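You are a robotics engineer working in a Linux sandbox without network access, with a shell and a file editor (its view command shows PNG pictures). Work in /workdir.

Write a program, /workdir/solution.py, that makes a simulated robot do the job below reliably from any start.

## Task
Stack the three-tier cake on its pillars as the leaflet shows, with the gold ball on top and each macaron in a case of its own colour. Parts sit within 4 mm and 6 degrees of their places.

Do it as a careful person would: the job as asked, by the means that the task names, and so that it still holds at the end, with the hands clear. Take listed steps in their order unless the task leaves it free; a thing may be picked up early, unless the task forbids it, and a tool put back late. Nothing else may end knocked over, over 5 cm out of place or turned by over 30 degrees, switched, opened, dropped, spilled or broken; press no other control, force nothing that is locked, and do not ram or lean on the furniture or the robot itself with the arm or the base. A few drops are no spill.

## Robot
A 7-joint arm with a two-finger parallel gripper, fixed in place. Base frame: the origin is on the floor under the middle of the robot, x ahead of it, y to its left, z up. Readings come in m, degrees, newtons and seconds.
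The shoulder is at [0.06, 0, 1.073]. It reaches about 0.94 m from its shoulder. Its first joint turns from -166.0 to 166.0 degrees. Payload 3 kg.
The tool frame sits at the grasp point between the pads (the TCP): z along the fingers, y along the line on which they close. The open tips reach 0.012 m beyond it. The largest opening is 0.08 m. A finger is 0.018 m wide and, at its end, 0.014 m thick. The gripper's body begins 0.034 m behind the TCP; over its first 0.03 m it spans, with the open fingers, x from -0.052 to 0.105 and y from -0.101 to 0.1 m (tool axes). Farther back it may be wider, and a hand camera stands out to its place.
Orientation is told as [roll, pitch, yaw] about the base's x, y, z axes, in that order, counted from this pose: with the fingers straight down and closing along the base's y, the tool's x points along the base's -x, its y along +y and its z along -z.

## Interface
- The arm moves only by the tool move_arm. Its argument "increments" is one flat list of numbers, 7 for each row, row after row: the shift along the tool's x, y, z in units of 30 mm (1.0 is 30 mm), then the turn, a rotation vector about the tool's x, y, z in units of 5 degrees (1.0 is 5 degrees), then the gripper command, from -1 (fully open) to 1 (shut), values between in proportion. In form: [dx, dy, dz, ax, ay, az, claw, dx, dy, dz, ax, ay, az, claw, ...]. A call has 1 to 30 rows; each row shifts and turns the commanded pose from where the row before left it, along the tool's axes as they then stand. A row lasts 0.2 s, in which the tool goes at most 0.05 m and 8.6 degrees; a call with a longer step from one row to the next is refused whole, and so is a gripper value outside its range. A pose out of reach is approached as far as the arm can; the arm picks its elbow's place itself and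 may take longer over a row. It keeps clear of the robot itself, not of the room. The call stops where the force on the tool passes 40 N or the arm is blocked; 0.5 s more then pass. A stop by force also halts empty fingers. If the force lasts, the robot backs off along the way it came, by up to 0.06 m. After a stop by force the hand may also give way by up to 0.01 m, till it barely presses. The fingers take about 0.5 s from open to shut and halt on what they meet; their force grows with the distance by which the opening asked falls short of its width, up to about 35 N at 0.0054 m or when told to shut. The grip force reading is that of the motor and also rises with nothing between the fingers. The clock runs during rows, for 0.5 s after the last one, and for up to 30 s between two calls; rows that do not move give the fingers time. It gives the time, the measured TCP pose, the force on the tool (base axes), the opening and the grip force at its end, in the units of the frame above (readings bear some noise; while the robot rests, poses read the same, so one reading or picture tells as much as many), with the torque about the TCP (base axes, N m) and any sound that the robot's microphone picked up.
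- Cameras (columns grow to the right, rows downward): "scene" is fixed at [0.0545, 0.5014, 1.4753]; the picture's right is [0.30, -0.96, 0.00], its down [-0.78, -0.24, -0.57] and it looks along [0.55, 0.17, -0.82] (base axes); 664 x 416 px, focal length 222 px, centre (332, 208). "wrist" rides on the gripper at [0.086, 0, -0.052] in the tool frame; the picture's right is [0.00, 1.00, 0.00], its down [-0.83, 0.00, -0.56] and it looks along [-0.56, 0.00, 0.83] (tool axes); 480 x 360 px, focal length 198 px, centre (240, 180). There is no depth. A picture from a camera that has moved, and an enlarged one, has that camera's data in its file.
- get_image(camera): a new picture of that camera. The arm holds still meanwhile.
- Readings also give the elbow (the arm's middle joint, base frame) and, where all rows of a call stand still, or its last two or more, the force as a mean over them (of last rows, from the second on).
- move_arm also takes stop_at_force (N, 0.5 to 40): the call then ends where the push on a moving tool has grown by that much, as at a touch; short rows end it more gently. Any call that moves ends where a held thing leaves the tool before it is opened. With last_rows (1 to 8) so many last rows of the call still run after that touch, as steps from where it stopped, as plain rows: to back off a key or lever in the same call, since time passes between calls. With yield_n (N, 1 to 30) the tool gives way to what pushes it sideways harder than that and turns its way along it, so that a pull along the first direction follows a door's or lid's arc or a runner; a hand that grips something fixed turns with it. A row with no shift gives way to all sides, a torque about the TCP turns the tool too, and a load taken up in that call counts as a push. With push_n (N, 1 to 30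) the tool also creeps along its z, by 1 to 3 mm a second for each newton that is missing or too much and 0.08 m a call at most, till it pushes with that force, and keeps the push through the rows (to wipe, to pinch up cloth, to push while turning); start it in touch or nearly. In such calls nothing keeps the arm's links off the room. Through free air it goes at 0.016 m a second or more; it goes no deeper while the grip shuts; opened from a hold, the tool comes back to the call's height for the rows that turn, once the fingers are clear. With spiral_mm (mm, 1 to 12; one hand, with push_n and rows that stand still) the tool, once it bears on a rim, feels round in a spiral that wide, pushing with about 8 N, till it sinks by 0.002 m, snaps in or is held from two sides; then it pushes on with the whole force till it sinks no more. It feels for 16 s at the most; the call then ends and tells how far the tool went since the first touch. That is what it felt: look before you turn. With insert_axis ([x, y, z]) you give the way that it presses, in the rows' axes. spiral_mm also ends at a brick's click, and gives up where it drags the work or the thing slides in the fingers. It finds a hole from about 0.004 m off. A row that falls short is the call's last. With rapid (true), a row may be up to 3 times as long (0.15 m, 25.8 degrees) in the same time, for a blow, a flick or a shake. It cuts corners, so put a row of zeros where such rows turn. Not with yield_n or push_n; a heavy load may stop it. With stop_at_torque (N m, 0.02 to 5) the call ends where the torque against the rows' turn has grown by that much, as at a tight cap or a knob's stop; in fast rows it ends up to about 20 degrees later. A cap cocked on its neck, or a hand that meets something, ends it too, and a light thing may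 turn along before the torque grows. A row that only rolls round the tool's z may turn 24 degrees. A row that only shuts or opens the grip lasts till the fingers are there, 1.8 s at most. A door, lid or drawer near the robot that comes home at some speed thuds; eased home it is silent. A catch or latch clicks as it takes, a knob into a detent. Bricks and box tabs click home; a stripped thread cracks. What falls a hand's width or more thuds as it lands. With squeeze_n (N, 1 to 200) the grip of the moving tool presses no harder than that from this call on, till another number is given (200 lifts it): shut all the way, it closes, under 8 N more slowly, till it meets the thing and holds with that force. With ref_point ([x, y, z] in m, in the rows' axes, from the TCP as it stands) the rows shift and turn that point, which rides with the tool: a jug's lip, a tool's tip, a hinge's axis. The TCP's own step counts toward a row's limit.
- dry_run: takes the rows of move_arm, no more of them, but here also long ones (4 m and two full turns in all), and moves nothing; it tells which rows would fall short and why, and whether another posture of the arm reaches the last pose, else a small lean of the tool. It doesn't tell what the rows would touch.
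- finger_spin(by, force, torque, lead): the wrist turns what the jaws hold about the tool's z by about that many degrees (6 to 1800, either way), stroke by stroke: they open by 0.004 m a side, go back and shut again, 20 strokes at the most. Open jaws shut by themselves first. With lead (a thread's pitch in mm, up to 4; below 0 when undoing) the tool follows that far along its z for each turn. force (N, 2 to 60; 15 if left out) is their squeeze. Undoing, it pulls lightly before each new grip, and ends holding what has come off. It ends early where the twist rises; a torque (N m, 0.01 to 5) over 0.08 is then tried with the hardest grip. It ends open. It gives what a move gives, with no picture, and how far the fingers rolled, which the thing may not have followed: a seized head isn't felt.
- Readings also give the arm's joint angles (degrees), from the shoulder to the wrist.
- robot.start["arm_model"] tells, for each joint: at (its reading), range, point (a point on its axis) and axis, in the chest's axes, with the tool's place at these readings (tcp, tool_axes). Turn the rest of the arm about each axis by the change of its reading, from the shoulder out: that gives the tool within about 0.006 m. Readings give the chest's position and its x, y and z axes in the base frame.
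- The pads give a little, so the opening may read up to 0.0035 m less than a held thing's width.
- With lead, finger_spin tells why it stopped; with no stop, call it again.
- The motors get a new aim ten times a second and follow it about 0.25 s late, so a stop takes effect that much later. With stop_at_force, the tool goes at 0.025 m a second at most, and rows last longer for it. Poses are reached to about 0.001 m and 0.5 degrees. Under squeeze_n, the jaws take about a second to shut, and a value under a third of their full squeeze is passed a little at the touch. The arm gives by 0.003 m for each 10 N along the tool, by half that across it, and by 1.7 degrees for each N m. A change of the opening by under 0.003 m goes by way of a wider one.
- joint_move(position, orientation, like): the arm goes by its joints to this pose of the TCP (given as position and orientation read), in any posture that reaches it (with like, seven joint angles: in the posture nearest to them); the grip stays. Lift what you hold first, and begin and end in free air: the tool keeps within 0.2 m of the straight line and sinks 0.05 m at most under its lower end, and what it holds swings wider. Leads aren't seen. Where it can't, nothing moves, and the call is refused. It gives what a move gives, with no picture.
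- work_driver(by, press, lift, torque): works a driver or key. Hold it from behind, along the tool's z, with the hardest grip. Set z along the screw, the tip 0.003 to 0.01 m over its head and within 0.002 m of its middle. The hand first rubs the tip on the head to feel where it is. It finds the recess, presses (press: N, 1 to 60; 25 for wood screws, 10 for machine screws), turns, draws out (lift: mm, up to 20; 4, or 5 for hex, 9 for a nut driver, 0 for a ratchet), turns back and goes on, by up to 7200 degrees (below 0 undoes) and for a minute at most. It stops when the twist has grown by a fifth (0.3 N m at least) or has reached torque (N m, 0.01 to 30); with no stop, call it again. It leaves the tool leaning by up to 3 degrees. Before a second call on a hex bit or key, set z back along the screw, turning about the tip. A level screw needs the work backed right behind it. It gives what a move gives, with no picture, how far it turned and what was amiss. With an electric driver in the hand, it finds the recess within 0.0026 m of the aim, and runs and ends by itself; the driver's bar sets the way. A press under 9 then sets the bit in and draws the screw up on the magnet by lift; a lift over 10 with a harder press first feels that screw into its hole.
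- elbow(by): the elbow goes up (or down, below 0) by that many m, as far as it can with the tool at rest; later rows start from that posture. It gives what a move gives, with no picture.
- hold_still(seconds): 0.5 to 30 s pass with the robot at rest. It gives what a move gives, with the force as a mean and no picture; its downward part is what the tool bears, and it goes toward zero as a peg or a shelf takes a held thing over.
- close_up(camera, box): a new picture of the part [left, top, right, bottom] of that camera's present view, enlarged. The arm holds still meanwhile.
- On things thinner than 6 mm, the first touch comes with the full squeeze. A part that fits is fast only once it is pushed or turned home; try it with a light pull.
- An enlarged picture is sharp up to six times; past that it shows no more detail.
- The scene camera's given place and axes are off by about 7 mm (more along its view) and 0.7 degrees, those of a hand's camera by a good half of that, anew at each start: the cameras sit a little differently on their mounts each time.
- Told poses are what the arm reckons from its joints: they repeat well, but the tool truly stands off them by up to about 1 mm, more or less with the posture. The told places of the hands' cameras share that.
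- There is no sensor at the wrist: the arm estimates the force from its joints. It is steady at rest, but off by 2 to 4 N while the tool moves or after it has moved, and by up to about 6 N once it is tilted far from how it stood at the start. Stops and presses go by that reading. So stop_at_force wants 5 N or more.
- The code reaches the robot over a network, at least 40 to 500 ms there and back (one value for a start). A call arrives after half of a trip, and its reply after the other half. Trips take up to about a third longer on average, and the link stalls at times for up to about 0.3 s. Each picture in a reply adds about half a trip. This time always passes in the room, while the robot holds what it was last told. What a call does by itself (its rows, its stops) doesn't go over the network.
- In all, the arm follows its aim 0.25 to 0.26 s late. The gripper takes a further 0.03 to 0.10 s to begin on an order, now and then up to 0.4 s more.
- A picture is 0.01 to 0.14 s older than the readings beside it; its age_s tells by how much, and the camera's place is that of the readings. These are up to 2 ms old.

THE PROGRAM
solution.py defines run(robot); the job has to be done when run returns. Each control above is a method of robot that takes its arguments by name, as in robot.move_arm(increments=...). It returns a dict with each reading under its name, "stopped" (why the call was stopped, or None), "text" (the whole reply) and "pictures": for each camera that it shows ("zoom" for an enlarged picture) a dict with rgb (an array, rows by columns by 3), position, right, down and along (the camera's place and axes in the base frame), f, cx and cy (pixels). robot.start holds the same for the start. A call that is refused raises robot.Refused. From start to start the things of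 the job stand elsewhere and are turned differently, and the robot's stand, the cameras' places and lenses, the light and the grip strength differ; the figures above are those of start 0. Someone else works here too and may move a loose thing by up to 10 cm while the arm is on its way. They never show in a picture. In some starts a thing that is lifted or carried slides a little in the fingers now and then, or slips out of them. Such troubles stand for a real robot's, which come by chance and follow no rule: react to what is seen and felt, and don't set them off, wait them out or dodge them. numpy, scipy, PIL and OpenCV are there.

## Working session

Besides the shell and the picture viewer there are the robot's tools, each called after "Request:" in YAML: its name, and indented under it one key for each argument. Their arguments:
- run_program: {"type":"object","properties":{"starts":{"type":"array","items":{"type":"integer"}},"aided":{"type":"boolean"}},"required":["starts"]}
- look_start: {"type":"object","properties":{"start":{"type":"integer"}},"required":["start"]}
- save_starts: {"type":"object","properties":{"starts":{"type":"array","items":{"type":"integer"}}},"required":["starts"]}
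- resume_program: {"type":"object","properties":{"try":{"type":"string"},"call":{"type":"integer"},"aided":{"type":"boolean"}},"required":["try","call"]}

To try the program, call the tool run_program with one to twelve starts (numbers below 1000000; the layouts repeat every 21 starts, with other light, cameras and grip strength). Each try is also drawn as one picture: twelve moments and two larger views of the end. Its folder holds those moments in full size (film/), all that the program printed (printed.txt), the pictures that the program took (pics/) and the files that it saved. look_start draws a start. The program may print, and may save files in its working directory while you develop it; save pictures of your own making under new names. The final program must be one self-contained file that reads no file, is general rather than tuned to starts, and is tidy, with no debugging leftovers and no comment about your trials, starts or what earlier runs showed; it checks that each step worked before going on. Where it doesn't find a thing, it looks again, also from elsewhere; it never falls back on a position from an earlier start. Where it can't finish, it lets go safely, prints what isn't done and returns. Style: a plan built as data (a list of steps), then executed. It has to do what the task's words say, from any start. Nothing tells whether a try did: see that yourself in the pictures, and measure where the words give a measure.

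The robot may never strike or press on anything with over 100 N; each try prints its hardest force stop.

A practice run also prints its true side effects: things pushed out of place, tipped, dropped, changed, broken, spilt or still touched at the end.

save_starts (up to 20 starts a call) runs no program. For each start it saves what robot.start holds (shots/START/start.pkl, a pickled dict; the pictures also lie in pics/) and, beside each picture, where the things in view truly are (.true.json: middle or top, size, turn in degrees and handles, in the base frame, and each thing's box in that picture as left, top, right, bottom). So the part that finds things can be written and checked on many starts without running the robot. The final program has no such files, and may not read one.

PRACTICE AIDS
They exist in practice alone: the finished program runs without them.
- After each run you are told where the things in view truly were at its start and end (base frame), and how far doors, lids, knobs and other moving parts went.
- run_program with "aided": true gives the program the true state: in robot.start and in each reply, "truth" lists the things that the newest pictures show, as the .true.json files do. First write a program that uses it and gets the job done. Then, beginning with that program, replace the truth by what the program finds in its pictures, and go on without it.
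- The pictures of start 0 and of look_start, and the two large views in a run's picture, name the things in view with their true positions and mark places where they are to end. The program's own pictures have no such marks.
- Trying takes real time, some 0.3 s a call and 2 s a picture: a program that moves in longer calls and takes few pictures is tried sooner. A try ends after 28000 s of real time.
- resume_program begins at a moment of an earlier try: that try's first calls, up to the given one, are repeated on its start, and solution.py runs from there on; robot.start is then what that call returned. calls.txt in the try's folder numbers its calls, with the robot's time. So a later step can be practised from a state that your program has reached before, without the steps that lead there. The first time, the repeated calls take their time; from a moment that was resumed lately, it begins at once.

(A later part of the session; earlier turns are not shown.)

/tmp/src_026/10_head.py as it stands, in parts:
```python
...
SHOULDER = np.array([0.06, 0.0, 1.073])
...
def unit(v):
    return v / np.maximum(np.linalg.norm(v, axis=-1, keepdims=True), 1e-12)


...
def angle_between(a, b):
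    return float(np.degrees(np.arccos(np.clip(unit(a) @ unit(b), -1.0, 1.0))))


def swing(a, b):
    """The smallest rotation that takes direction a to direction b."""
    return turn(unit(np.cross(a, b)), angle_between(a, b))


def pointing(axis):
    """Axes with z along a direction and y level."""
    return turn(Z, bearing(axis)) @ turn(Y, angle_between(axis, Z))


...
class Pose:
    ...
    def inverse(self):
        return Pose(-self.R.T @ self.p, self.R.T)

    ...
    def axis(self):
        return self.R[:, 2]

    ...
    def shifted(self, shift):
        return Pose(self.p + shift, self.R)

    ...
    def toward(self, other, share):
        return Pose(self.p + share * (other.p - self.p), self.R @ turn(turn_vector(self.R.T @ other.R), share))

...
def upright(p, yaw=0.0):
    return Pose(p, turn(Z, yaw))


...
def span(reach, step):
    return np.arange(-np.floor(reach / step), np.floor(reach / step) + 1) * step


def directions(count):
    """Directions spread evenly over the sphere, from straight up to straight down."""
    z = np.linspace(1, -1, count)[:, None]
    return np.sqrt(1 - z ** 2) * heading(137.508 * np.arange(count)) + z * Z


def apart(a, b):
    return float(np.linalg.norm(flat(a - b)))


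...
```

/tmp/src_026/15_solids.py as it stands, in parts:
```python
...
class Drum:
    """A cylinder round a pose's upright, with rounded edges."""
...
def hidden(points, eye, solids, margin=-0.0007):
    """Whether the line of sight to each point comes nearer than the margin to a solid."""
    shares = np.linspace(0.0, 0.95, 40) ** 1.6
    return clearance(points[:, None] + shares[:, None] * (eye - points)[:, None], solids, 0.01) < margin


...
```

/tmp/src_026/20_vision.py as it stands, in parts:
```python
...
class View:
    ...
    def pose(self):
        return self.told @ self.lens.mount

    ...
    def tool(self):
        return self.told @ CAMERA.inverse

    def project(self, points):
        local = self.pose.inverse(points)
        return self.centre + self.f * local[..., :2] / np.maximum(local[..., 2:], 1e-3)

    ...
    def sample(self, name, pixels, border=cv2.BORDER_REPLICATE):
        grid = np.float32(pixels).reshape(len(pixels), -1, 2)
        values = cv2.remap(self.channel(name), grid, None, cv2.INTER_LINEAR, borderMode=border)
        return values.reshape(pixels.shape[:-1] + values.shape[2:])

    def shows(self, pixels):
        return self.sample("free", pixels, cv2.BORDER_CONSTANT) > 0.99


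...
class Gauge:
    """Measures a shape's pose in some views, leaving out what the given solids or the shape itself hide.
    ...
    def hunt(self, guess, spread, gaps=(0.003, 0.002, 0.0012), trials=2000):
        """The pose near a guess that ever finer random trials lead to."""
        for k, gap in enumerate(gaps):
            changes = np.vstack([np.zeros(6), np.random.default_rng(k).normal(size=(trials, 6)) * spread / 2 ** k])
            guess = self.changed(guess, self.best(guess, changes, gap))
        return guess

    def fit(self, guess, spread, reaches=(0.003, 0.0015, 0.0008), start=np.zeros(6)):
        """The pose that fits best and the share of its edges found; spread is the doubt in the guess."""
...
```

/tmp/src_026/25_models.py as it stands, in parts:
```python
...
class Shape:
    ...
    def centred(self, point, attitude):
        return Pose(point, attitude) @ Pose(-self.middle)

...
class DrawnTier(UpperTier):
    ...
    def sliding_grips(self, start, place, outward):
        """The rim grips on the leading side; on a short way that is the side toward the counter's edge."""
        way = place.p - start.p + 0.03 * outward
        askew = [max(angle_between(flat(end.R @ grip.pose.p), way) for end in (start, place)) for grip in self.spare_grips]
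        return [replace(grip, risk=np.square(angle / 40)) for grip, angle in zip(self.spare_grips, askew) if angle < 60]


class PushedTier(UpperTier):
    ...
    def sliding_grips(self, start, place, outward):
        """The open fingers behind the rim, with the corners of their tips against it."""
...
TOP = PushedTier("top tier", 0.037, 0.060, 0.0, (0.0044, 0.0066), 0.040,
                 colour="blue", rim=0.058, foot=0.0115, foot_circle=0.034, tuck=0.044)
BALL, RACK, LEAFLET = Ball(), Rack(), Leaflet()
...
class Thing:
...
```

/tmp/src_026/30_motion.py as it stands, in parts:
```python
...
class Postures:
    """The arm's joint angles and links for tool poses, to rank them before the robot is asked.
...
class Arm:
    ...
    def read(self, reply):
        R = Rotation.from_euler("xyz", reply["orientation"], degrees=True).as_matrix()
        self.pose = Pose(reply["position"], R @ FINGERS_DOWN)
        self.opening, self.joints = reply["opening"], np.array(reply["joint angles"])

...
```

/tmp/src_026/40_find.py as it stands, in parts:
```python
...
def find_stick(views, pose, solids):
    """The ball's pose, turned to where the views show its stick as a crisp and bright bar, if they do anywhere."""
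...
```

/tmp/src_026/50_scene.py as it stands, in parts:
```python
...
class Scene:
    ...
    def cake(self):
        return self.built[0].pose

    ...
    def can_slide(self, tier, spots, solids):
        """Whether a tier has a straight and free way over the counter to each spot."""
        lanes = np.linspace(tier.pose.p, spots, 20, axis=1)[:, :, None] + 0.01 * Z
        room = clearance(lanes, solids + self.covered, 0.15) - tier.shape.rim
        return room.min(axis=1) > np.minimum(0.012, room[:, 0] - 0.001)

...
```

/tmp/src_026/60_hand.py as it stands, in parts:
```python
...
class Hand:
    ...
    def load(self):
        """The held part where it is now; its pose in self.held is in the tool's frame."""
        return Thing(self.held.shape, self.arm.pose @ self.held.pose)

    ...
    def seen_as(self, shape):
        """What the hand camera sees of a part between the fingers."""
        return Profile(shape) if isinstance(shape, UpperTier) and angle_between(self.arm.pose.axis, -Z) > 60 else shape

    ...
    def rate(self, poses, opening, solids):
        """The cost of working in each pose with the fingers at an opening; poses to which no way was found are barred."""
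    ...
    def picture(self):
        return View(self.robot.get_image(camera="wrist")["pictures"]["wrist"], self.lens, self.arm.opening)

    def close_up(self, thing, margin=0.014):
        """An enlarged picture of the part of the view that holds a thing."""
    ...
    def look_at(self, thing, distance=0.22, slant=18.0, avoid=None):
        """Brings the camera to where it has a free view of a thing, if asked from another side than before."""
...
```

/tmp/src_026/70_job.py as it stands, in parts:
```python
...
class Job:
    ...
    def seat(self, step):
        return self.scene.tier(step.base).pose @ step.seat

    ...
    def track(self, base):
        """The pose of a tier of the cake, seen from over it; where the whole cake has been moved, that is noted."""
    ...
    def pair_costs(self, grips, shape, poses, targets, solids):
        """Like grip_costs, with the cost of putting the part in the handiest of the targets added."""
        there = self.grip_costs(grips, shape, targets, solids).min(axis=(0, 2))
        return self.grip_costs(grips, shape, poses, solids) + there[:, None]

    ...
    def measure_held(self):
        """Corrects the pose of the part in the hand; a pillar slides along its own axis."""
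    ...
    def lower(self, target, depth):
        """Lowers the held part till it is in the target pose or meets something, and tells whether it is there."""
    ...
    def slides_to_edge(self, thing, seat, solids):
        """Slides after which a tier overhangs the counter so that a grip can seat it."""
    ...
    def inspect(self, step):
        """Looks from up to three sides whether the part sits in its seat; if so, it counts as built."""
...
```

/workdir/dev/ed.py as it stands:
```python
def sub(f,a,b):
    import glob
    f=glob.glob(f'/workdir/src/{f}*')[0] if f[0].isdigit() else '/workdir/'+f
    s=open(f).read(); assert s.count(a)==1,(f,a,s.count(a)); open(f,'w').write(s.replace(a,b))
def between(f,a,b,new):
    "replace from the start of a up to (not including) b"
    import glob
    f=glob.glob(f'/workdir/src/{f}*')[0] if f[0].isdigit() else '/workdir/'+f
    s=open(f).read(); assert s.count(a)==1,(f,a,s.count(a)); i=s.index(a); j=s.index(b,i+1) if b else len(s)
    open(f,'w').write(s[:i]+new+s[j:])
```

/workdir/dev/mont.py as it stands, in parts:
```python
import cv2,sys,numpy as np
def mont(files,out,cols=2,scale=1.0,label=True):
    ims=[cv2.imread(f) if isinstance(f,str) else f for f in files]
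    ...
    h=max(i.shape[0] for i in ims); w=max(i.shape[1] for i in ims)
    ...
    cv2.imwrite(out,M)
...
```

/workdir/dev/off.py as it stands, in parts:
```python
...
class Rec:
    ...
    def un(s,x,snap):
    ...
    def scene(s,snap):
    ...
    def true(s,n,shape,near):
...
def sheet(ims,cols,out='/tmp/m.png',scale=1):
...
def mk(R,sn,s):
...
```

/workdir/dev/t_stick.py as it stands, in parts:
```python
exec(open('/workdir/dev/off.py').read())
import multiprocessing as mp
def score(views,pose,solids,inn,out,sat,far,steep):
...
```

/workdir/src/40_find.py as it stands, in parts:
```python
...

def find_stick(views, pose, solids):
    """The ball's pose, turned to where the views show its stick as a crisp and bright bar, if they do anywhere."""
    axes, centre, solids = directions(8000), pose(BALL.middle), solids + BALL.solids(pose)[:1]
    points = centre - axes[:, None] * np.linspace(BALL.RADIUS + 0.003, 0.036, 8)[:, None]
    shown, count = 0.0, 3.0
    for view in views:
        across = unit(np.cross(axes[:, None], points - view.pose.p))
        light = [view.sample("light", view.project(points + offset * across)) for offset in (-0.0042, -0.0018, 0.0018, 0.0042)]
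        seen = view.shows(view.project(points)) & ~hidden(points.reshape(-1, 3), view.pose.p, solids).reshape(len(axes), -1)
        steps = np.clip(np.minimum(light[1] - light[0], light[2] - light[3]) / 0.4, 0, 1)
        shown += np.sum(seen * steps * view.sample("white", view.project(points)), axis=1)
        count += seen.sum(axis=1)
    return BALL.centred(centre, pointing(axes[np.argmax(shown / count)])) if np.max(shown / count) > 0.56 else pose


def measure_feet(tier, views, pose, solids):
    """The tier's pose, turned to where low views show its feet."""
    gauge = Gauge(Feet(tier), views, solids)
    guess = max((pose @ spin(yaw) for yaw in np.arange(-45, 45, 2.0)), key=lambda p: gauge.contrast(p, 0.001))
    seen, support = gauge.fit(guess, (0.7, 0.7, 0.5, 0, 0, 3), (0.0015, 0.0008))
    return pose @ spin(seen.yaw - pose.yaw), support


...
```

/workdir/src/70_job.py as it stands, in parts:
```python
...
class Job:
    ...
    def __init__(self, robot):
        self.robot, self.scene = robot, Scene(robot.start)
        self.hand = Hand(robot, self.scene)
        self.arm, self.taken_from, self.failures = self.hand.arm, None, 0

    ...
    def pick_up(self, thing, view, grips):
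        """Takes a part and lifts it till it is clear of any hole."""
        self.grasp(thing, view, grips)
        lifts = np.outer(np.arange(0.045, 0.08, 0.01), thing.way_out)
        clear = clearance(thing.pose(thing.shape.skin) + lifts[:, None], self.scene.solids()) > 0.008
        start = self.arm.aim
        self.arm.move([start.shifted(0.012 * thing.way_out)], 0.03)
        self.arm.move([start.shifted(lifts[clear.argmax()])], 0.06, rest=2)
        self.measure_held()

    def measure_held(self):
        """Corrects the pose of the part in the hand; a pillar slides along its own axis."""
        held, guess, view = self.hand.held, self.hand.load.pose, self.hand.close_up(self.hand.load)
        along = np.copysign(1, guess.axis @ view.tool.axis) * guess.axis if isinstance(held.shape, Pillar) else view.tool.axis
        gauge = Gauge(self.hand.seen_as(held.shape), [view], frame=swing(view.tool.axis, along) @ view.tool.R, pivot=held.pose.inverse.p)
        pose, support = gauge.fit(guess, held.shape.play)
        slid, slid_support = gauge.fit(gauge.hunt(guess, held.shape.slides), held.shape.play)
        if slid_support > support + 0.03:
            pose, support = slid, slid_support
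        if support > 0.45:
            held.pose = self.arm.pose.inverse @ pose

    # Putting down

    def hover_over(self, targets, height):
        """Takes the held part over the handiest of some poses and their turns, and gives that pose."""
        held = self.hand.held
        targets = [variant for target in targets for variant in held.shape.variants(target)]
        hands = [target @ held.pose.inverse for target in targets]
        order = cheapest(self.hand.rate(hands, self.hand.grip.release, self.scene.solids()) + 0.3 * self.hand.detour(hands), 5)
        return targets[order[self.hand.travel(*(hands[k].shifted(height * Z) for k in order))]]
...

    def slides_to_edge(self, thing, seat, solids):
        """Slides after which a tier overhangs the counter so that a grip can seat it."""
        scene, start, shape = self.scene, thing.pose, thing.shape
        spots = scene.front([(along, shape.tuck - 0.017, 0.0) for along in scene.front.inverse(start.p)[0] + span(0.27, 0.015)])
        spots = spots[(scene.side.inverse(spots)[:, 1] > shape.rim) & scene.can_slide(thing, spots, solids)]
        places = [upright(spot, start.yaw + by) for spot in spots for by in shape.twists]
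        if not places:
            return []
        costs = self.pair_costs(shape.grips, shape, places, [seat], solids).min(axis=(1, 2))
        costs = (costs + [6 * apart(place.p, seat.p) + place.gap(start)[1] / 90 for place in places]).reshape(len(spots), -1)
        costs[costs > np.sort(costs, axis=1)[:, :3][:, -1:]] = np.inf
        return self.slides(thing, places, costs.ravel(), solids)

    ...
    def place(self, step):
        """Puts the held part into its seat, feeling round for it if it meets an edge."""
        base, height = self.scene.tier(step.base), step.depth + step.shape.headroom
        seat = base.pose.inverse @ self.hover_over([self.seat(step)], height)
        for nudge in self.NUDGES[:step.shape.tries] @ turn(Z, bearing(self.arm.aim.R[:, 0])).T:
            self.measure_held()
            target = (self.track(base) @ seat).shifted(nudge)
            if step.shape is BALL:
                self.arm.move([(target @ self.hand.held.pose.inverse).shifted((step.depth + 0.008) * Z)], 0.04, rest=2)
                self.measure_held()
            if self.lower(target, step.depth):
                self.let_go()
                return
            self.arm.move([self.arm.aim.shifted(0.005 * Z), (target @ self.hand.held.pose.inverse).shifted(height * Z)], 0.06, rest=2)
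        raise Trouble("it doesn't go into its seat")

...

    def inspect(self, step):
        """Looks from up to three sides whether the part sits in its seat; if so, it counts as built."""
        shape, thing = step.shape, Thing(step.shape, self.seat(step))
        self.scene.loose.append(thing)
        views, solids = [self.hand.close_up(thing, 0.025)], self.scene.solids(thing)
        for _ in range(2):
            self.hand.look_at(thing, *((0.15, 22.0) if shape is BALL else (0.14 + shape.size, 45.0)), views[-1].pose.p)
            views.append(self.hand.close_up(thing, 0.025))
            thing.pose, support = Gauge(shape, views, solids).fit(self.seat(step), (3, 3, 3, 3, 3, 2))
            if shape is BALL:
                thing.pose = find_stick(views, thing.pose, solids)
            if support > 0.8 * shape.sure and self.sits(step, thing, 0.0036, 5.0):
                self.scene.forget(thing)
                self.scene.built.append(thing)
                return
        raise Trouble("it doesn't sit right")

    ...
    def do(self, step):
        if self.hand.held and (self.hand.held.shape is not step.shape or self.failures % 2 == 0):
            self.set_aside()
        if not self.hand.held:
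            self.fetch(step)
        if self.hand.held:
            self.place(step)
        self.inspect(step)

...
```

```bash
cd /workdir; export OMP_NUM_THREADS=1; python3 - <<'E'
exec(open('/workdir/dev/ed.py').read())
between('dev/t_stick.py','def score','def one','''def score(views,pose,solids,inn,out,sat,far,steep,prior):
    axes, centre, solids = directions(12000), pose(BALL.middle), solids + BALL.solids(pose)[:1]
    points = centre - axes[:, None] * np.linspace(BALL.RADIUS + 0.003, far, 12)[:, None]
    tot,cnt=0,prior
    for view in views:
        if angle_between(view.pose.p-centre,Z)>steep: continue
        across = np.cross(axes[:, None], unit(points - view.pose.p))
        light = [view.sample("light", view.project(points + offset * unit(across))) for offset in (-out, -inn, 0, inn, out)]
        seen = view.shows(view.project(points)) & ~hidden(points.reshape(-1, 3), view.pose.p, solids).reshape(len(axes), -1)
        seen = seen*np.sum(across**2,axis=2)
        steps = np.clip(np.minimum(light[1] - light[0], light[3] - light[4]) / sat, 0, 1)
        tot=tot+np.sum(seen * steps * view.sample("white", view.project(points)), axis=1); cnt=cnt+seen.sum(axis=1)
    s=tot/cnt
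    return s.max(),angle_between(axes[s.argmax()],Z)
P=[(.002,.004,.12,.05,50,3),(.002,.004,.12,.05,100,3),(.002,.004,.2,.05,50,3),(.0023,.0037,.1,.05,50,3),(.002,.004,.12,.05,50,6)]
''')
E
python3 dev/t_stick.py
```

```text
021_start0 tilt 0 sup 0.86 0.24  62 | 0.35  60 | 0.23  62 | 0.23 114 | 0.19  65
021_start1 tilt 2 sup 0.95 0.31  97 | 0.31  97 | 0.27  97 | 0.27  63 | 0.28  97
021_start23 tilt 0 sup 0.91 0.46  64 | 0.37  64 | 0.41  64 | 0.43  64 | 0.38  64
021_start5 tilt 0 sup 0.95 0.20  67 | 0.31  61 | 0.19  73 | 0.19  68 | 0.16  73
021_start8 tilt 73 sup 0.85 0.36  80 | 0.34  78 | 0.34  78 | 0.34  78 | 0.29  80
022_start1 tilt 0 sup 0.99 0.22  63 | 0.27  63 | 0.20  63 | 0.22  63 | 0.17 117
022_start23 tilt 0 sup 0.93 0.33  68 | 0.27  64 | 0.31  64 | 0.32  68 | 0.26  68
022_start9 tilt 0 sup 0.97 0.23  90 | 0.24  63 | 0.20  76 | 0.23  63 | 0.19  90
025_start42 tilt 0 sup 0.97 0.28 126 | 0.26  65 | 0.25 128 | 0.27 123 | 0.22 126
025_start46 tilt 0 sup 0.95 0.36  88 | 0.26  66 | 0.32  93 | 0.36  90 | 0.29  88
025_start48 tilt 1 sup 0.96 0.27  64 | 0.20  71 | 0.25  64 | 0.25  81 | 0.21  80
025_start49 tilt 0 sup 0.99 0.26 127 | 0.21  63 | 0.23  63 | 0.25 127 | 0.21 127
025_start50 tilt 0 sup 0.96 0.25  69 | 0.26  62 | 0.22  90 | 0.23  92 | 0.21  69
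026_start43 tilt 0 sup 0.97 0.24  63 | 0.23  63 | 0.20  62 | 0.22  63 | 0.17 103
026_start45 tilt 69 sup 0.78 0.61  98 | 0.61  98 | 0.55  98 | 0.56  98 | 0.47  98
026_start65 tilt 0 sup 0.97 0.34  76 | 0.20  87 | 0.31  74 | 0.34  76 | 0.27  76
026_start67 tilt 0 sup 0.98 0.34  71 | 0.26  62 | 0.32  78 | 0.31  71 | 0.27  71
026_start69 tilt 113 sup 0.77 0.65 110 | 0.65 110 | 0.58 110 | 0.50 107 | 0.58 110
026_start70 tilt 71 sup 0.98 0.56  76 | 0.56  76 | 0.50  73 | 0.52  73 | 0.41  76
026_start70 tilt 0 sup 0.99 0.33  76 | 0.25  62 | 0.31  85 | 0.32  87 | 0.26  76
026_start71 tilt 2 sup 0.97 0.23 106 | 0.23  61 | 0.22 106 | 0.24  80 | 0.19  73
```

```bash
cd /workdir; export OMP_NUM_THREADS=1; cat > /tmp/v.py <<'E'
exec(open('/workdir/dev/off.py').read())
ims=[]
for d in ('021_start8','021_start23','025_start46','026_start65'):
    R=Rec('runs/'+d); it=[i for i in R.items if i['name']=='inspect' and 'ball' in i['args'][0][1]][0]
    for k in (1,2):
        n=it['before']['pic']+k
        ims.append(cv2.imread(R.files[n])); cv2.putText(ims[-1],f'{d}.{n}',(5,25),0,.8,(0,0,255),2)
sheet(ims,4,scale=.7)
E
python3 /tmp/v.py
```

```text
(no output)
```

View /tmp/m.png

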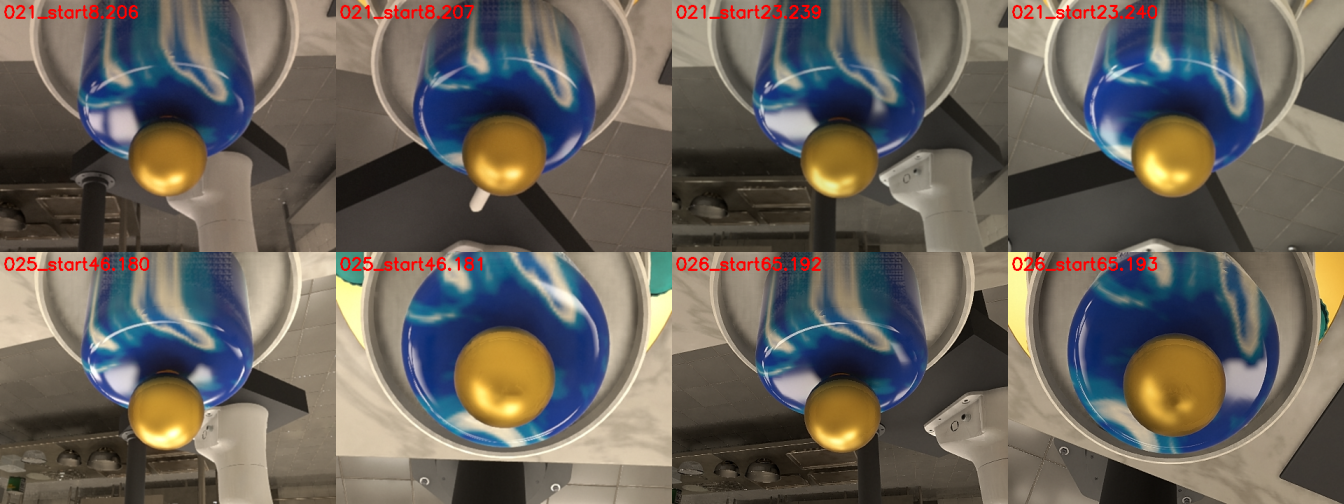

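```bash
cd /workdir; export OMP_NUM_THREADS=1; cat > dev/t_ballheld.py <<'E'
exec(open('/workdir/dev/off.py').read())
np.set_printoptions(precision=1,suppress=True)
for d in sorted(glob.glob('runs/02[256]*')):
    try: R=Rec(d)
    except Exception: continue
    I=[i for i in R.items if i['name']=='measure_held' and 'after' in i and i['after']['held'][0][0]=='gold ball']
    ref=None
    for i in I:
        sn=i['after']; v=R.view(sn['pic'],sn); arm=Pose(*sn['pose']); held=Pose(*sn['held'][0][1]); ld=arm@held
        if (arm@Pose(*i['before']['held'][0][1])).lean>40 and i['before']['pic']==i['after']['pic']-1 and (ref is None or arm.p[2]<.9): ref=v.tool.inverse@ld; cnt=0; continue
        cnt+=1
        if cnt>2: continue
        g=v.tool@ref; G=Gauge(BALL,[v],frame=v.tool.R,pivot=BALL.middle)
        p,s=G.fit(g,(2,1,2,3,0,0.)); T=R.true(sn['pic'],BALL,g.p)
        print(d[5:],sn['pic'],'arm-view',(v.tool.inverse@arm).p*1e3,'locked fit d',v.tool.R.T@(p(BALL.middle)-g(BALL.middle))*1e3,'tip',v.tool.R.T@(p.p-g.p)*1e3,f'{s:.2f}','| ref lean %.1f'%g.lean,T and T['tilt'],'err ref',T and v.tool.R.T@(g(.036*Z)-T['centre'])*1e3)
E
python3 dev/t_ballheld.py
```

```text
022_start1 184 arm-view [-0.3  1.   0.1] locked fit d [ 0.7 -0.  -0.8] tip [ 0.7 -0.  -0.8] 0.97 | ref lean 1.1 1 err ref [-0.8 -1.3 -0.5]
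022_start1 186 arm-view [-0.2  1.1  0.4] locked fit d [ 1.2 -0.1 -0.9] tip [ 1.2 -0.2 -0.9] 0.82 | ref lean 0.6 1 err ref [-0.3 -0.6 -0.7]
022_start23 208 arm-view [-0.7  0.3  0.7] locked fit d [ 0.4 -0.1 -0.6] tip [ 0.4  0.2 -0.6] 0.97 | ref lean 0.8 1 err ref [ 0.5  0.5 -0.6]
022_start23 210 arm-view [-0.5  0.3  0.9] locked fit d [ 1.4 -0.1 -1. ] tip [ 1.4 -0.2 -1. ] 0.75 | ref lean 1.2 1 err ref [ 1.1  0.7 -1.2]
022_start9 205 arm-view [-0.7  0.5  0.4] locked fit d [ 0.9 -0.  -0.8] tip [ 0.9 -0.1 -0.8] 0.98 | ref lean 1.1 1 err ref [ 0.6 -1.  -1.2]
022_start9 207 arm-view [-0.5  0.7  0.6] locked fit d [ 2.   0.1 -1.4] tip [ 2.   0.2 -1.4] 0.92 | ref lean 0.6 0 err ref [ 0.7 -1.  -1.5]
025_start42 179 arm-view [-1.1  0.2  0.8] locked fit d [ 0.5 -0.  -0.2] tip [ 0.5  0.  -0.2] 0.94 | ref lean 0.4 1 err ref [ 1.1 -0.4 -1.4]
025_start42 181 arm-view [-0.9  0.1  0.6] locked fit d [ 1.6  0.1 -0.7] tip [ 1.6  0.  -0.7] 0.90 | ref lean 4.5 3 err ref [ 0.9  0.3 -0.9]
025_start46 174 arm-view [ 0.6  0.4 -0.1] locked fit d [-0.1 -0.2  0.1] tip [-0.1  0.1  0.1] 1.00 | ref lean 0.5 1 err ref [ 0.3 -0.5 -1.1]
025_start46 176 arm-view [ 0.8  0.3 -0. ] locked fit d [ 1.3 -0.  -0.7] tip [ 1.3  0.  -0.7] 0.90 | ref lean 0.6 2 err ref [-0.1  0.1 -0.4]
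025_start48 186 arm-view [-0.9 -0.5  0.3] locked fit d [ 0.7 -0.1 -0.6] tip [ 0.7 -0.2 -0.6] 0.97 | ref lean 0.5 0 err ref [0.1 0.2 0.4]
025_start48 188 arm-view [-0.9 -0.6  0.6] locked fit d [ 2.2 -0.  -1.3] tip [ 2.2 -0.4 -1.3] 0.89 | ref lean 0.6 1 err ref [-0.3 -0.1 -0.2]
025_start49 180 arm-view [-1.2  0.2  0.8] locked fit d [ 0.3 -0.1 -0.3] tip [ 0.3 -0.1 -0.3] 0.99 | ref lean 0.3 1 err ref [ 0.7 -0.1 -0.9]
025_start49 182 arm-view [-1.2  0.1  0.7] locked fit d [ 2. -0. -1.] tip [ 2.  -0.1 -1. ] 0.83 | ref lean 0.3 1 err ref [ 1.8 -0.6 -0.8]
025_start50 210 arm-view [-0.2  1.   0.3] locked fit d [ 0.7 -0.  -0.6] tip [ 0.7 -0.4 -0.6] 1.00 | ref lean 0.7 0 err ref [-0.6 -0.9 -2. ]
025_start50 212 arm-view [-0.1  1.2  0.5] locked fit d [ 0.5 -0.  -0.5] tip [ 0.5 -0.2 -0.5] 0.84 | ref lean 0.9 1 err ref [-0.4 -1.3 -1.9]
026_start43 218 arm-view [-0.3  0.7  0.4] locked fit d [ 0.8 -0.1 -0.8] tip [ 0.8 -0.3 -0.8] 0.98 | ref lean 1.2 1 err ref [-0.3 -0.9 -0.3]
026_start43 220 arm-view [-0.1  1.1  0.4] locked fit d [ 1.2 -0.3 -1. ] tip [ 1.2 -0.5 -1. ] 0.77 | ref lean 0.4 0 err ref [-0.3 -0.4 -0.7]
026_start45 195 arm-view [-1.9 -0.6 -1.4] locked fit d [ 0.2  0.1 -0.1] tip [ 0.2  0.1 -0.1] 0.99 | ref lean 0.7 1 err ref [-0.2  1.2 -0.4]
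026_start45 197 arm-view [-2.  -1.  -1.9] locked fit d [ 0.6  0.  -0.3] tip [ 0.6  0.1 -0.3] 0.76 | ref lean 0.6 1 err ref [ 0.   1.  -0.2]
026_start65 186 arm-view [-1.   0.3  0.5] locked fit d [ 0.3 -0.  -0.5] tip [ 0.3  0.  -0.5] 0.99 | ref lean 0.7 1 err ref [ 0.3 -0.4 -1. ]
026_start65 188 arm-view [-0.8  0.3  0.5] locked fit d [ 1.7 -0.1 -1.1] tip [ 1.7 -0.  -1.1] 0.87 | ref lean 0.8 1 err ref [ 0.9 -0.5 -1. ]
026_start67 177 arm-view [0.6 0.4 0. ] locked fit d [-0.1  0.  -0. ] tip [-0.1  0.  -0. ] 0.97 | ref lean 0.7 1 err ref [-0.3 -1.4 -1.4]
026_start67 179 arm-view [ 0.4  0.9 -0.1] locked fit d [ 0.1  0.  -0.1] tip [ 0.1 -0.2 -0.1] 0.73 | ref lean 0.5 1 err ref [ 0.1 -1.3 -1.2]
026_start69 186 arm-view [ 0.6 -0.1 -0. ] locked fit d [-0.4  0.2 -0.9] tip [-0.4  0.9 -0.9] 0.77 | ref lean 0.7 6 err ref [0.8 3.4 1. ]
026_start69 188 arm-view [ 0.5 -0.3 -0.3] locked fit d [-1.6  0.5 -0.1] tip [-1.6  1.4 -0.1] 0.74 | ref lean 3.9 8 err ref [0.4 3.9 1.1]
026_start70 178 arm-view [-0.2  1.   0.1] locked fit d [ 0.6 -0.  -0.7] tip [ 0.6 -0.1 -0.7] 0.96 | ref lean 0.2 0 err ref [-0.6 -1.2 -0.3]
026_start70 180 arm-view [-0.   0.9  0.2] locked fit d [ 1.4 -0.  -1. ] tip [ 1.4  0.2 -1. ] 0.76 | ref lean 0.8 1 err ref [-0.2 -0.8  0.5]
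026_start71 191 arm-view [ 0.3 -1.   0.2] locked fit d [ 0.7 -0.1 -0.6] tip [ 0.7 -0.  -0.6] 1.00 | ref lean 1.0 1 err ref [-1.1  0.8 -1.5]
026_start71 193 arm-view [ 0.  -0.9  0.4] locked fit d [ 0.5 -0.1 -0.6] tip [ 0.5  0.  -0.6] 0.93 | ref lean 0.2 0 err ref [-1.2  0.9 -1.4]
```

```bash
cd /workdir; export OMP_NUM_THREADS=1; python3 - <<'E'
exec(open('/workdir/dev/ed.py').read())
between('40','def find_stick','def measure_feet','''def find_stick(views, pose, solids):
    """The ball's pose, turned to where the views show its stick side-on as a crisp and bright bar, if they do anywhere."""
    axes, centre, solids = directions(12000), pose(BALL.middle), solids + BALL.solids(pose)[:1]
    points = centre - axes[:, None] * np.linspace(BALL.RADIUS + 0.003, 0.05, 12)[:, None]
    shown, count = 0.0, 3.0
    for view in views:
        across = np.cross(axes[:, None], unit(points - view.pose.p))
        light = [view.sample("light", view.project(points + offset * unit(across))) for offset in (-0.004, -0.002, 0.002, 0.004)]
        seen = view.shows(view.project(points)) & ~hidden(points.reshape(-1, 3), view.pose.p, solids).reshape(len(axes), -1)
        weights = seen * np.sum(across ** 2, axis=2)
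        steps = np.clip(np.minimum(light[1] - light[0], light[2] - light[3]) / 0.12, 0, 1)
        shown += np.sum(weights * steps * view.sample("white", view.project(points)), axis=1)
        count += weights.sum(axis=1)
    return BALL.centred(centre, pointing(axes[np.argmax(shown / count)])) if np.max(shown / count) > 0.47 else pose


''')
between('70','    def inspect(self','            thing.pose, support = Gauge(shape, views, solids).fit(self.seat','''    def inspect(self, step):
        """Looks from up to three sides whether the part sits in its seat; if so, it counts as built."""
        shape, thing = step.shape, Thing(step.shape, self.seat(step))
        self.scene.loose.append(thing)
        distance, slant, margin = (0.15, 20.0, 0.04) if shape is BALL else (0.14 + shape.size, 45.0, 0.025)
        if shape is BALL:
            self.hand.look_at(thing, distance, slant)
        views, solids = [self.hand.close_up(thing, margin)], self.scene.solids(thing)
        for _ in range(2):
            self.hand.look_at(thing, distance, slant, views[-1].pose.p)
            views.append(self.hand.close_up(thing, margin))
''')
between('70','    def measure_held(self)','    # Putting down','''    def measure_held(self):
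        """Corrects the pose of the part in the hand; a pillar slides along its own axis."""
        held, guess, view = self.hand.held, self.hand.load.pose, self.hand.close_up(self.hand.load)
        along = np.copysign(1, guess.axis @ view.tool.axis) * guess.axis if isinstance(held.shape, Pillar) else view.tool.axis
        gauge = Gauge(self.hand.seen_as(held.shape), [view], frame=swing(view.tool.axis, along) @ view.tool.R, pivot=held.pose.inverse.p)
        pose, support = gauge.fit(guess, held.shape.play)
        slid, slid_support = gauge.fit(gauge.hunt(guess, held.shape.slides), held.shape.play)
        if slid_support > support + 0.03:
            pose, support = slid, slid_support
        pose = pose if support > 0.45 else guess
        held.pose, self.held_in_view = self.arm.pose.inverse @ pose, view.pose.inverse @ pose

    def recall_held(self):
        """Takes the held part to be where the camera last had it; the ball's thin stick is only clear against the counter."""
        self.hand.held.pose = self.arm.pose.inverse @ self.hand.picture().pose @ self.held_in_view

''')
sub('70','self.arm, self.taken_from, self.failures = self.hand.arm, None, 0','self.arm, self.failures = self.hand.arm, 0\n        self.taken_from = self.held_in_view = None')
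between('70','            self.measure_held()\n            target = (self.track','            if self.lower(target','''            (self.recall_held if step.shape is BALL else self.measure_held)()
            target = (self.track(base) @ seat).shifted(nudge)
''')
sub('70','(self.hand.held.shape is not step.shape or self.failures % 2 == 0)','(self.hand.held.shape is not step.shape or step.shape is BALL or self.failures % 2 == 0)')
E
cat dev/t_plan.py; cat > /tmp/p.py <<'E'
exec(open('/workdir/dev/off.py').read())
np.set_printoptions(precision=2,suppress=True)
R=Rec('runs/026_start51'); it=[i for i in R.items if i['name']=='slides_to_edge'][-1]; sn=it['before']
job=mk(R,sn,9); sc=job.scene; top=[t for t in sc.loose if t.shape is TOP][0]; seat=R.un(it['args'][1],sn); so=sc.solids(top)
print('side',sc.side.inverse(top.pose.p), 'cake',sc.front.inverse(sc.cake.p))
spots = sc.front([(along, TOP.tuck - 0.017, 0.0) for along in sc.front.inverse(top.pose.p)[0] + span(0.27, 0.015)])
ok=(sc.side.inverse(spots)[:, 1] > TOP.rim) & sc.can_slide(top, spots, so)
places=[upright(s,top.pose.yaw) for s in spots[ok]]
c=job.pair_costs(TOP.grips,TOP,places,[seat],so).min(axis=(1,2))
for p,k in zip(places,c):
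    G=TOP.sliding_grips(top.pose,p,None); st=[top.pose.toward(p,s) for s in np.linspace(0,1,7)]
    print(sc.front.inverse(p.p)[0].round(3),k.round(1),[job.hand.rate([s@g.pose for s in st],g.opening,so).max().round(1) for g in G],[Postures([top.pose@g.pose]).angles[0].round()[[0,3,4,5,6]] for g in G[:3:2]])
E
python3 /tmp/p.py | sed 's/np.float64//g; s/array//g'
```

```text
exec(open('/workdir/dev/off.py').read())
import multiprocessing as mp
np.set_printoptions(precision=0,suppress=True)
def one(s):
    R=Rec(f'runs/012_start{s}'); it=[i for i in R.items if i['name']=='survey'][0]; sn=it['after']; sc=R.scene(sn); cake=sc.cake
    V=[R.view(n,sn) for n in range(sn['pic']-4,sn['pic']+1)]
    t=time.process_time(); sc.note_edges(V); res=[]
    C=upright(cake.p,-45).inverse
    res.append(f'{s} edges front {C(sc.front.p)[1]*1e3:.0f} {sc.front.yaw:.1f} side {C(sc.side.p)[0]*1e3:.0f} ({time.process_time()-t:.0f})')
    job=Job(RB(pickle.load(open(f'shots/{s}/start.pkl','rb')))); job.scene=job.hand.scene=sc
    plan=make_plan([('pink',BOTTOM.CASE_CIRCLE*heading(15+60.*k)+.012*Z) for k in range(6)])
    sc.loose=[t for t in sc.loose if not isinstance(t.shape,Macaron)]
    sc.built+=[Thing(p.shape,cake@p.seat) for p in plan[:10]]; sc.racked=[t for t in sc.racked if t.shape is not LONG]
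    mid=sc.parts(MIDDLE)[0]; top=sc.parts(TOP)[0]
    tr=[x for x in truth0(s) if x['name']=='top tier']
    if tr: top.pose=upright(top.pose.p,tr[0]['yaw']+45)
    F=sc.front.inverse
    out=[f'   mid {F(mid.pose.p)[:2]*1e3} top {F(top.pose.p)[:2]*1e3}']
    job.locate=lambda sh:(sc.parts(sh)[0],None)
    job.find_feet=lambda th:None
    def pk(th,v,g): out.append(f'grips {len(g)} q {Postures([th.pose@g[0].pose]).angles[0][3:7]}' if g else 'NO GRIPS'); job.th=th
    def pd(pl): job.th.pose=pl[0]; out.append(f'{job.th.shape.name[:4]}->{F(job.th.middle)[:2]*1e3}')
    def sl(th,v,pl,g):
        out.append(f'| {th.shape.name[:3]} drag {bearing(C.R@th.pose.R@g.pose.p):.0f} to {F(pl.p)[:2]*1e3} turn {wrap(pl.yaw-th.pose.yaw):.0f} lean {angle_between(g.pose.axis,-Z):.0f} q {Postures([pl@g.pose]).angles[0][4:7]}'); th.pose=pl
    job.pick_up=pk; job.put_down=pd; job.slide=sl
    for k in (10,15,16):
        t=time.process_time()
        try: job.fetch(plan[k])
        except (Trouble,IndexError) as e: out.append('TROUBLE '+str(e))
        res.append(' '.join(out)+f' [{time.process_time()-t:.0f}s]'); out=['      '+plan[min(k+5,16)].shape.name]
        sh=plan[k].shape
        sc.loose=[t for t in sc.loose if t.shape is not sh]; sc.built.append(Thing(sh,job.seat(plan[k])))
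        if k==10: sc.built+=[Thing(p.shape,job.seat(p)) for p in plan[11:15]]; sc.racked=sc.racked[:1]
    return '\n'.join(res)
with mp.Pool(2) as p:
    for r in p.imap(one,[int(a) for a in sys.argv[1:]] or range(10)): print(r,flush=True)
side [-0.05  0.05  0.  ] cake [-0.01  0.2   0.  ]
-0.436 10.5 [(0.5), (inf), (inf), (inf)] [([ 100.,   46.,    0.,   62., -158.]), ([98., 31.,  8., 94., 18.])]
-0.421 10.5 [(0.9), (inf), (inf), (inf)] [([ 102.,   41.,    0.,   64., -176.]), ([101.,  31.,   2.,  96.,   3.])]
-0.406 10.5 [(0.9), (inf), (inf), (inf)] [([ 102.,   41.,    0.,   64., -186.]), ([103.,  31.,  -2.,  96.,  -5.])]
-0.391 10.5 [(1.0), (inf), (inf), (inf)] [([ 103.,   43.,    0.,   64., -191.]), ([104.,  31.,  -4.,  96., -10.])]
-0.376 10.5 [(1.1), (inf), (inf), (inf)] [([ 103.,   44.,    0.,   63., -195.]), ([105.,  31.,  -5.,  95., -13.])]
-0.361 10.5 [(1.1), (inf), (inf), (inf)] [([ 103.,   44.,    0.,   63., -197.]), ([105.,  31.,  -6.,  95., -15.])]
-0.346 10.5 [(1.2), (inf), (inf), (inf)] [([ 103.,   45.,    0.,   63., -199.]), ([105.,  31.,  -7.,  95., -16.])]
-0.331 10.5 [(1.2), (inf), (inf), (inf)] [([ 104.,   46.,    0.,   62., -201.]), ([106.,  31.,  -7.,  95., -17.])]
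-0.316 10.5 [(inf), (inf), (inf), (inf)] [([ 104.,   46.,    0.,   62., -202.]), ([106.,  31.,  -8.,  94., -18.])]
-0.301 10.5 [(inf), (inf), (inf), (inf)] [([ 104.,   46.,    0.,   62., -203.]), ([106.,  31.,  -8.,  94., -19.])]
-0.286 10.5 [(inf), (inf), (inf), (inf)] [([ 104.,   47.,    0.,   62., -203.]), ([106.,  31.,  -8.,  94., -20.])]
-0.271 10.5 [(inf), (inf), (inf), (inf)] [([ 104.,   47.,    0.,   62., -204.]), ([106.,  31.,  -9.,  94., -20.])]
-0.256 10.5 [(inf), (inf), (inf), (inf)] [([ 104.,   47.,    0.,   62., -204.]), ([106.,  31.,  -9.,  94., -21.])]
-0.241 10.5 [(inf), (inf), (inf), (inf)] [([ 104.,   47.,    0.,   61., -205.]), ([106.,  31.,  -9.,  94., -21.])]
-0.226 10.5 [(inf), (inf), (inf), (inf)] [([ 104.,   48.,    0.,   61., -205.]), ([107.,  31.,  -9.,  94., -21.])]
-0.211 10.5 [(inf), (inf), (inf), (inf)] [([ 104.,   48.,    0.,   61., -206.]), ([107.,  31.,  -9.,  94., -22.])]
-0.196 10.5 [(inf), (inf), (inf), (inf)] [([ 104.,   48.,    0.,   61., -206.]), ([107.,  31.,  -9.,  94., -22.])]
-0.181 10.5 [(inf), (inf), (inf), (inf)] [([ 104.,   48.,    0.,   61., -206.]), ([107.,  31.,  -9.,  94., -22.])]
```

```bash
cd /workdir; export OMP_NUM_THREADS=1; cat >> /tmp/p.py <<'E'
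print('----',len(job.slides_to_edge(top,seat,so)))
for p in places[:4]:
    g=TOP.sliding_grips(top.pose,p,None)[0]; h=top.pose@g.pose.shifted(g.lead_in)
    print(job.hand.rate([h],g.opening,so),Postures([h]).angles[0].round(),apart(h.p,SHOULDER))
import json
print(json.load(open('runs/026_start51/pics/000_scene.json')))
print([t.shape.name for t in sc.loose],[sc.front.inverse(t.pose.p) for t in sc.loose])
job.scene.scene_camera=Drum(Pose(json.load(open('runs/026_start51/pics/000_scene.json'))['position']), 0.05, -0.02, 0.3)
print('----',len(job.slides_to_edge(top,seat,so)))
E
python3 /tmp/p.py | sed 's/np.float64//g; s/array//g' | sed -n '/----/,$p' | cut -c1-300
```

```text
---- 0
[inf] [ 100.   77.    0.   37.    0.   66. -158.] 0.7984472932914146
[inf] [ 101.   80.    0.   31.    0.   69. -176.] 0.8036581078432071
[inf] [ 102.   80.    0.   31.    0.   69. -186.] 0.8034911419940638
[inf] [ 103.   80.    0.   31.    0.   69. -191.] 0.8024358569072638
{'position': [0.0536, 0.5007, 1.3147], 'right': [0.1887, -0.982, 0.0], 'down': [-0.8798, -0.1691, -0.4442], 'along': [0.4362, 0.0838, -0.8959], 'f': 273.9, 'cx': 332.0, 'cy': 208.0, 'age_s': 0.113}
['top tier', 'gold ball'] [([-0.45,  0.05,  0.  ]), ([0.41, 0.19, 0.  ])]
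---- 0
```

```bash
cd /workdir; for f in runs/01[5-9]*/log.txt runs/02*/log.txt; do awk -v f=$(dirname $f | cut -c6-) '/== /{step=$0} /stopped in row.*left the tool/{getline a; getline b; if (step ~ /tier onto|ball/) print f, substr(step,1,50), "|", substr($0,1,50), "|", substr(a,1,60)}' $f; done; echo; grep -c "slipped" runs/02[1-6]*/printed.txt | awk -F: '{n++; s+=$2; if($2>0)k++} END{print n,s,k}'; sed -n '/== middle tier/,/== short pillar 1/p' runs/026_start45/log.txt | cut -c1-170 | sed -n 12,40p
```

```text
015_start1 [375 p98] == middle tier onto the long pillars | [397 p103]    stopped: stopped in row 21: the held | [397 p103] travel TROUBLE Slipped it slipped from the finger
015_start5 [365 p95] == middle tier onto the long pillars | [384 p99]    stopped: stopped in row 4: the held t | [384 p99] TROUBLE Slipped it slipped from the fingers
015_start5 [365 p95] == middle tier onto the long pillars | [412 p105]    stopped: stopped in row 1: the held  | [412 p105] travel TROUBLE Slipped it slipped from the finger
015_start5 [415 p105] == middle tier onto the long pillars | [437 p110]    stopped: stopped in row 4: the held  | [437 p110] TROUBLE Slipped it slipped from the fingers
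015_start7 [363 p94] == middle tier onto the long pillars | [385 p99]    stopped: stopped in row 8: the held t | [385 p99] travel TROUBLE Slipped it slipped from the fingers
017_start0 [623 p157] == top tier onto the short pillars | [666 p168]    stopped: stopped in row 8: the held  | [666 p168] let_go TROUBLE Slipped it slipped from the finger
017_start1 [723 p186] == top tier onto the short pillars | [751 p193]    stopped: stopped in row 9: the held  | [751 p193] travel TROUBLE Slipped it slipped from the finger
017_start1 [803 p205] == gold ball into the top tier | [820 p209]    stopped: stopped in row 7: the held  | [820 p209] travel TROUBLE Slipped it slipped from the finger
019_start21 [482 p141] == top tier onto the short pillars | [509 p147]    stopped: stopped in row 7: the held  | [530 p154] DROP top tier share 0.47 at [-297.5 -122.5   76.1
021_start0 [372 p95] == middle tier onto the long pillars 0 | [414 p105]    stopped: stopped in row 7: the held  | [414 p105] let_go TROUBLE Trouble the arm was stopped: stopp
021_start0 [372 p95] == middle tier onto the long pillars 0 | [414 p105] TROUBLE Trouble the arm was stopped: st | [417 p105] == middle tier onto the long pillars 1
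021_start27 [419 p108] == middle tier onto the long pillars 0 | [459 p118]    stopped: stopped in row 5: the held  | [459 p118] let_go TROUBLE Trouble the arm was stopped: stopp
021_start27 [419 p108] == middle tier onto the long pillars 0 | [459 p118] TROUBLE Trouble the arm was stopped: st | [462 p118] == middle tier onto the long pillars 1
021_start4 [376 p95] == middle tier onto the long pillars 0 | [410 p104]    stopped: stopped in row 9: the held  | [410 p104] travel TROUBLE Slipped it slipped from the finger
026_start45 [405 p102] == middle tier onto the long pillars 0 | [475 p121]    stopped: stopped in row 8: the held  | [475 p121] travel TROUBLE Slipped it slipped from the finger
026_start63 [607 p152] == top tier onto the short pillars 0 | [664 p165]    stopped: stopped in row 9: the held  | [664 p165]     ['heard: thud, thud']

41 13 10
[434 p112] remeasure middle tier True [0.9, 0.9] err [ 0.6 -0.9  0.7] tilt 0.1/0 dyaw -0.1 (0.2)
[434 p112] choose_grips 0  (0.0)
[434 p112] slides_to_edge 9 from [-294.3  256.5    0. ] yaw 76 to [-429.3   46.5    0. ] yaw 98 grip 222 (0.5)
[436 p112] swing False [  52.   30.   23.  115.  -50.   42. -157.] -> [  52.   30.   23.  115.  -50.   42. -157.] z 0.84
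[439 p113] remeasure middle tier True [0.91, 0.91] err [ 0.6 -1.   0.7] tilt 0.2/0 dyaw -0.1 (0.3)
[444 p114] reach_for 0.92 (0.4)
[446 p114] grasp [268.8 568.  772.6] r 0.61 q [  72.  -41.   30. -160.] lean 20 real q [68.7, 37.4, 2.8, 113.6, -43.5, 30.8, -158.0] open 5.6 (0.4)
[448 p115] measure_held [0.91, 0.92] open 5.6 g14.5 in hand [ 0.7 77.5 25.8] axis [ 0.3 18.9] err [ 0.  -0.2 -0.4] tilt 0.8/1 dyaw -0.2 (0.2)
[450 p116] measure_held [0.93, 0.95] open 5.6 g14.1 in hand [ 0.6 77.1 25.4] axis [ 0.3 18.7] err [ 0.4 -0.7 -0.3] tilt 1.0/1 dyaw 0.3 (0.1)
[455 p116] let_go [0.109, 0.511, 0.774] t0 (0.0)
[455 p116] slide middle tier to [-429.3   46.5    0. ] [ 28.9 482.5 771.6] r 0.48 q [  94.  -57.   23. -142.] lean 20 real q [  83.4   12.1   12.2  140.3  -46.    31.  -1
[459 p118] remeasure middle tier True [0.91, 0.91] err [ 0.4 -0.8  0.7] tilt 0.3/0 dyaw -0.2 (0.3)
[459 p118] choose_grips 2 [ 40.4 479.8 763.5] r 0.48 q [118. -86.  91. -99.] lean 90 (0.0)
[463 p119] remeasure middle tier True [0.84, 0.83] err [ 0.4 -0.8  0.7] tilt 0.2/0 dyaw -0.2 (0.3)
[468 p120] reach_for 0.89 (0.5)
[470 p120] grasp [ 39.4 479.8 763.5] r 0.48 q [118. -86.  91. -99.] lean 90 real q [109.6, 49.7, 8.2, 121.8, -90.0, 96.3, -98.4] open 13.8 (0.5)
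[473 p121] measure_held [0.93, 0.93] open 13.8 g32.1 in hand [-0.6 11.5 76.2] axis [ 0.4 89.6] err [ 0.4 -1.3  1. ] tilt 0.2/0 dyaw -0.3 (0.3)
[475 p121]    stopped: stopped in row 8: the held thing left the tool; the commanded pose is now the measured one [3.0, 2.3, -2.6]
[475 p121] travel TROUBLE Slipped it slipped from the fingers
[475 p121] TROUBLE Slipped it slipped from the fingers 
[479 p121] == middle tier onto the long pillars 1
[492 p126] remeasure middle tier True [0.87, 0.88] err [ 0.2 -1.1  0.7] tilt 0.2/0 dyaw 0.4 (0.1)
[492 p126] choose_grips 2 [ 18.8 468.  763.6] r 0.47 q [122. -87.  90. -97.] lean 90 (0.0)
[496 p127] remeasure middle tier True [0.82, 0.82] err [ 0.2 -1.2  0.7] tilt 0.3/0 dyaw 0.4 (0.2)
[501 p128] reach_for 0.9 (0.4)
[503 p128] grasp [ 18.7 468.  763.5] r 0.47 q [122. -87.  90. -98.] lean 90 real q [117.0, 48.3, 4.0, 124.6, -89.1, 92.8, -97.4] open 13.8 (0.4)
[506 p129] measure_held [0.93, 0.93] open 13.8 g31.9 in hand [ 0.2 11.5 75.2] axis [ 0.1 89.9] err [-0.8 -0.7  1.1] tilt 0.4/0 dyaw 0.1 (0.4)
[510 p130] measure_held [0.95, 0.94] open 13.8 g32.1 in hand [-0.7 11.  76.8] axis [ 0.1 89.6] err [-1.3 -0.9  0. ] tilt 0.7/1 dyaw -0.8 (0.4)
[511 p131] track 0.7 moved [-0.8 -0.2  0.1] -0.4 (0.2)
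```

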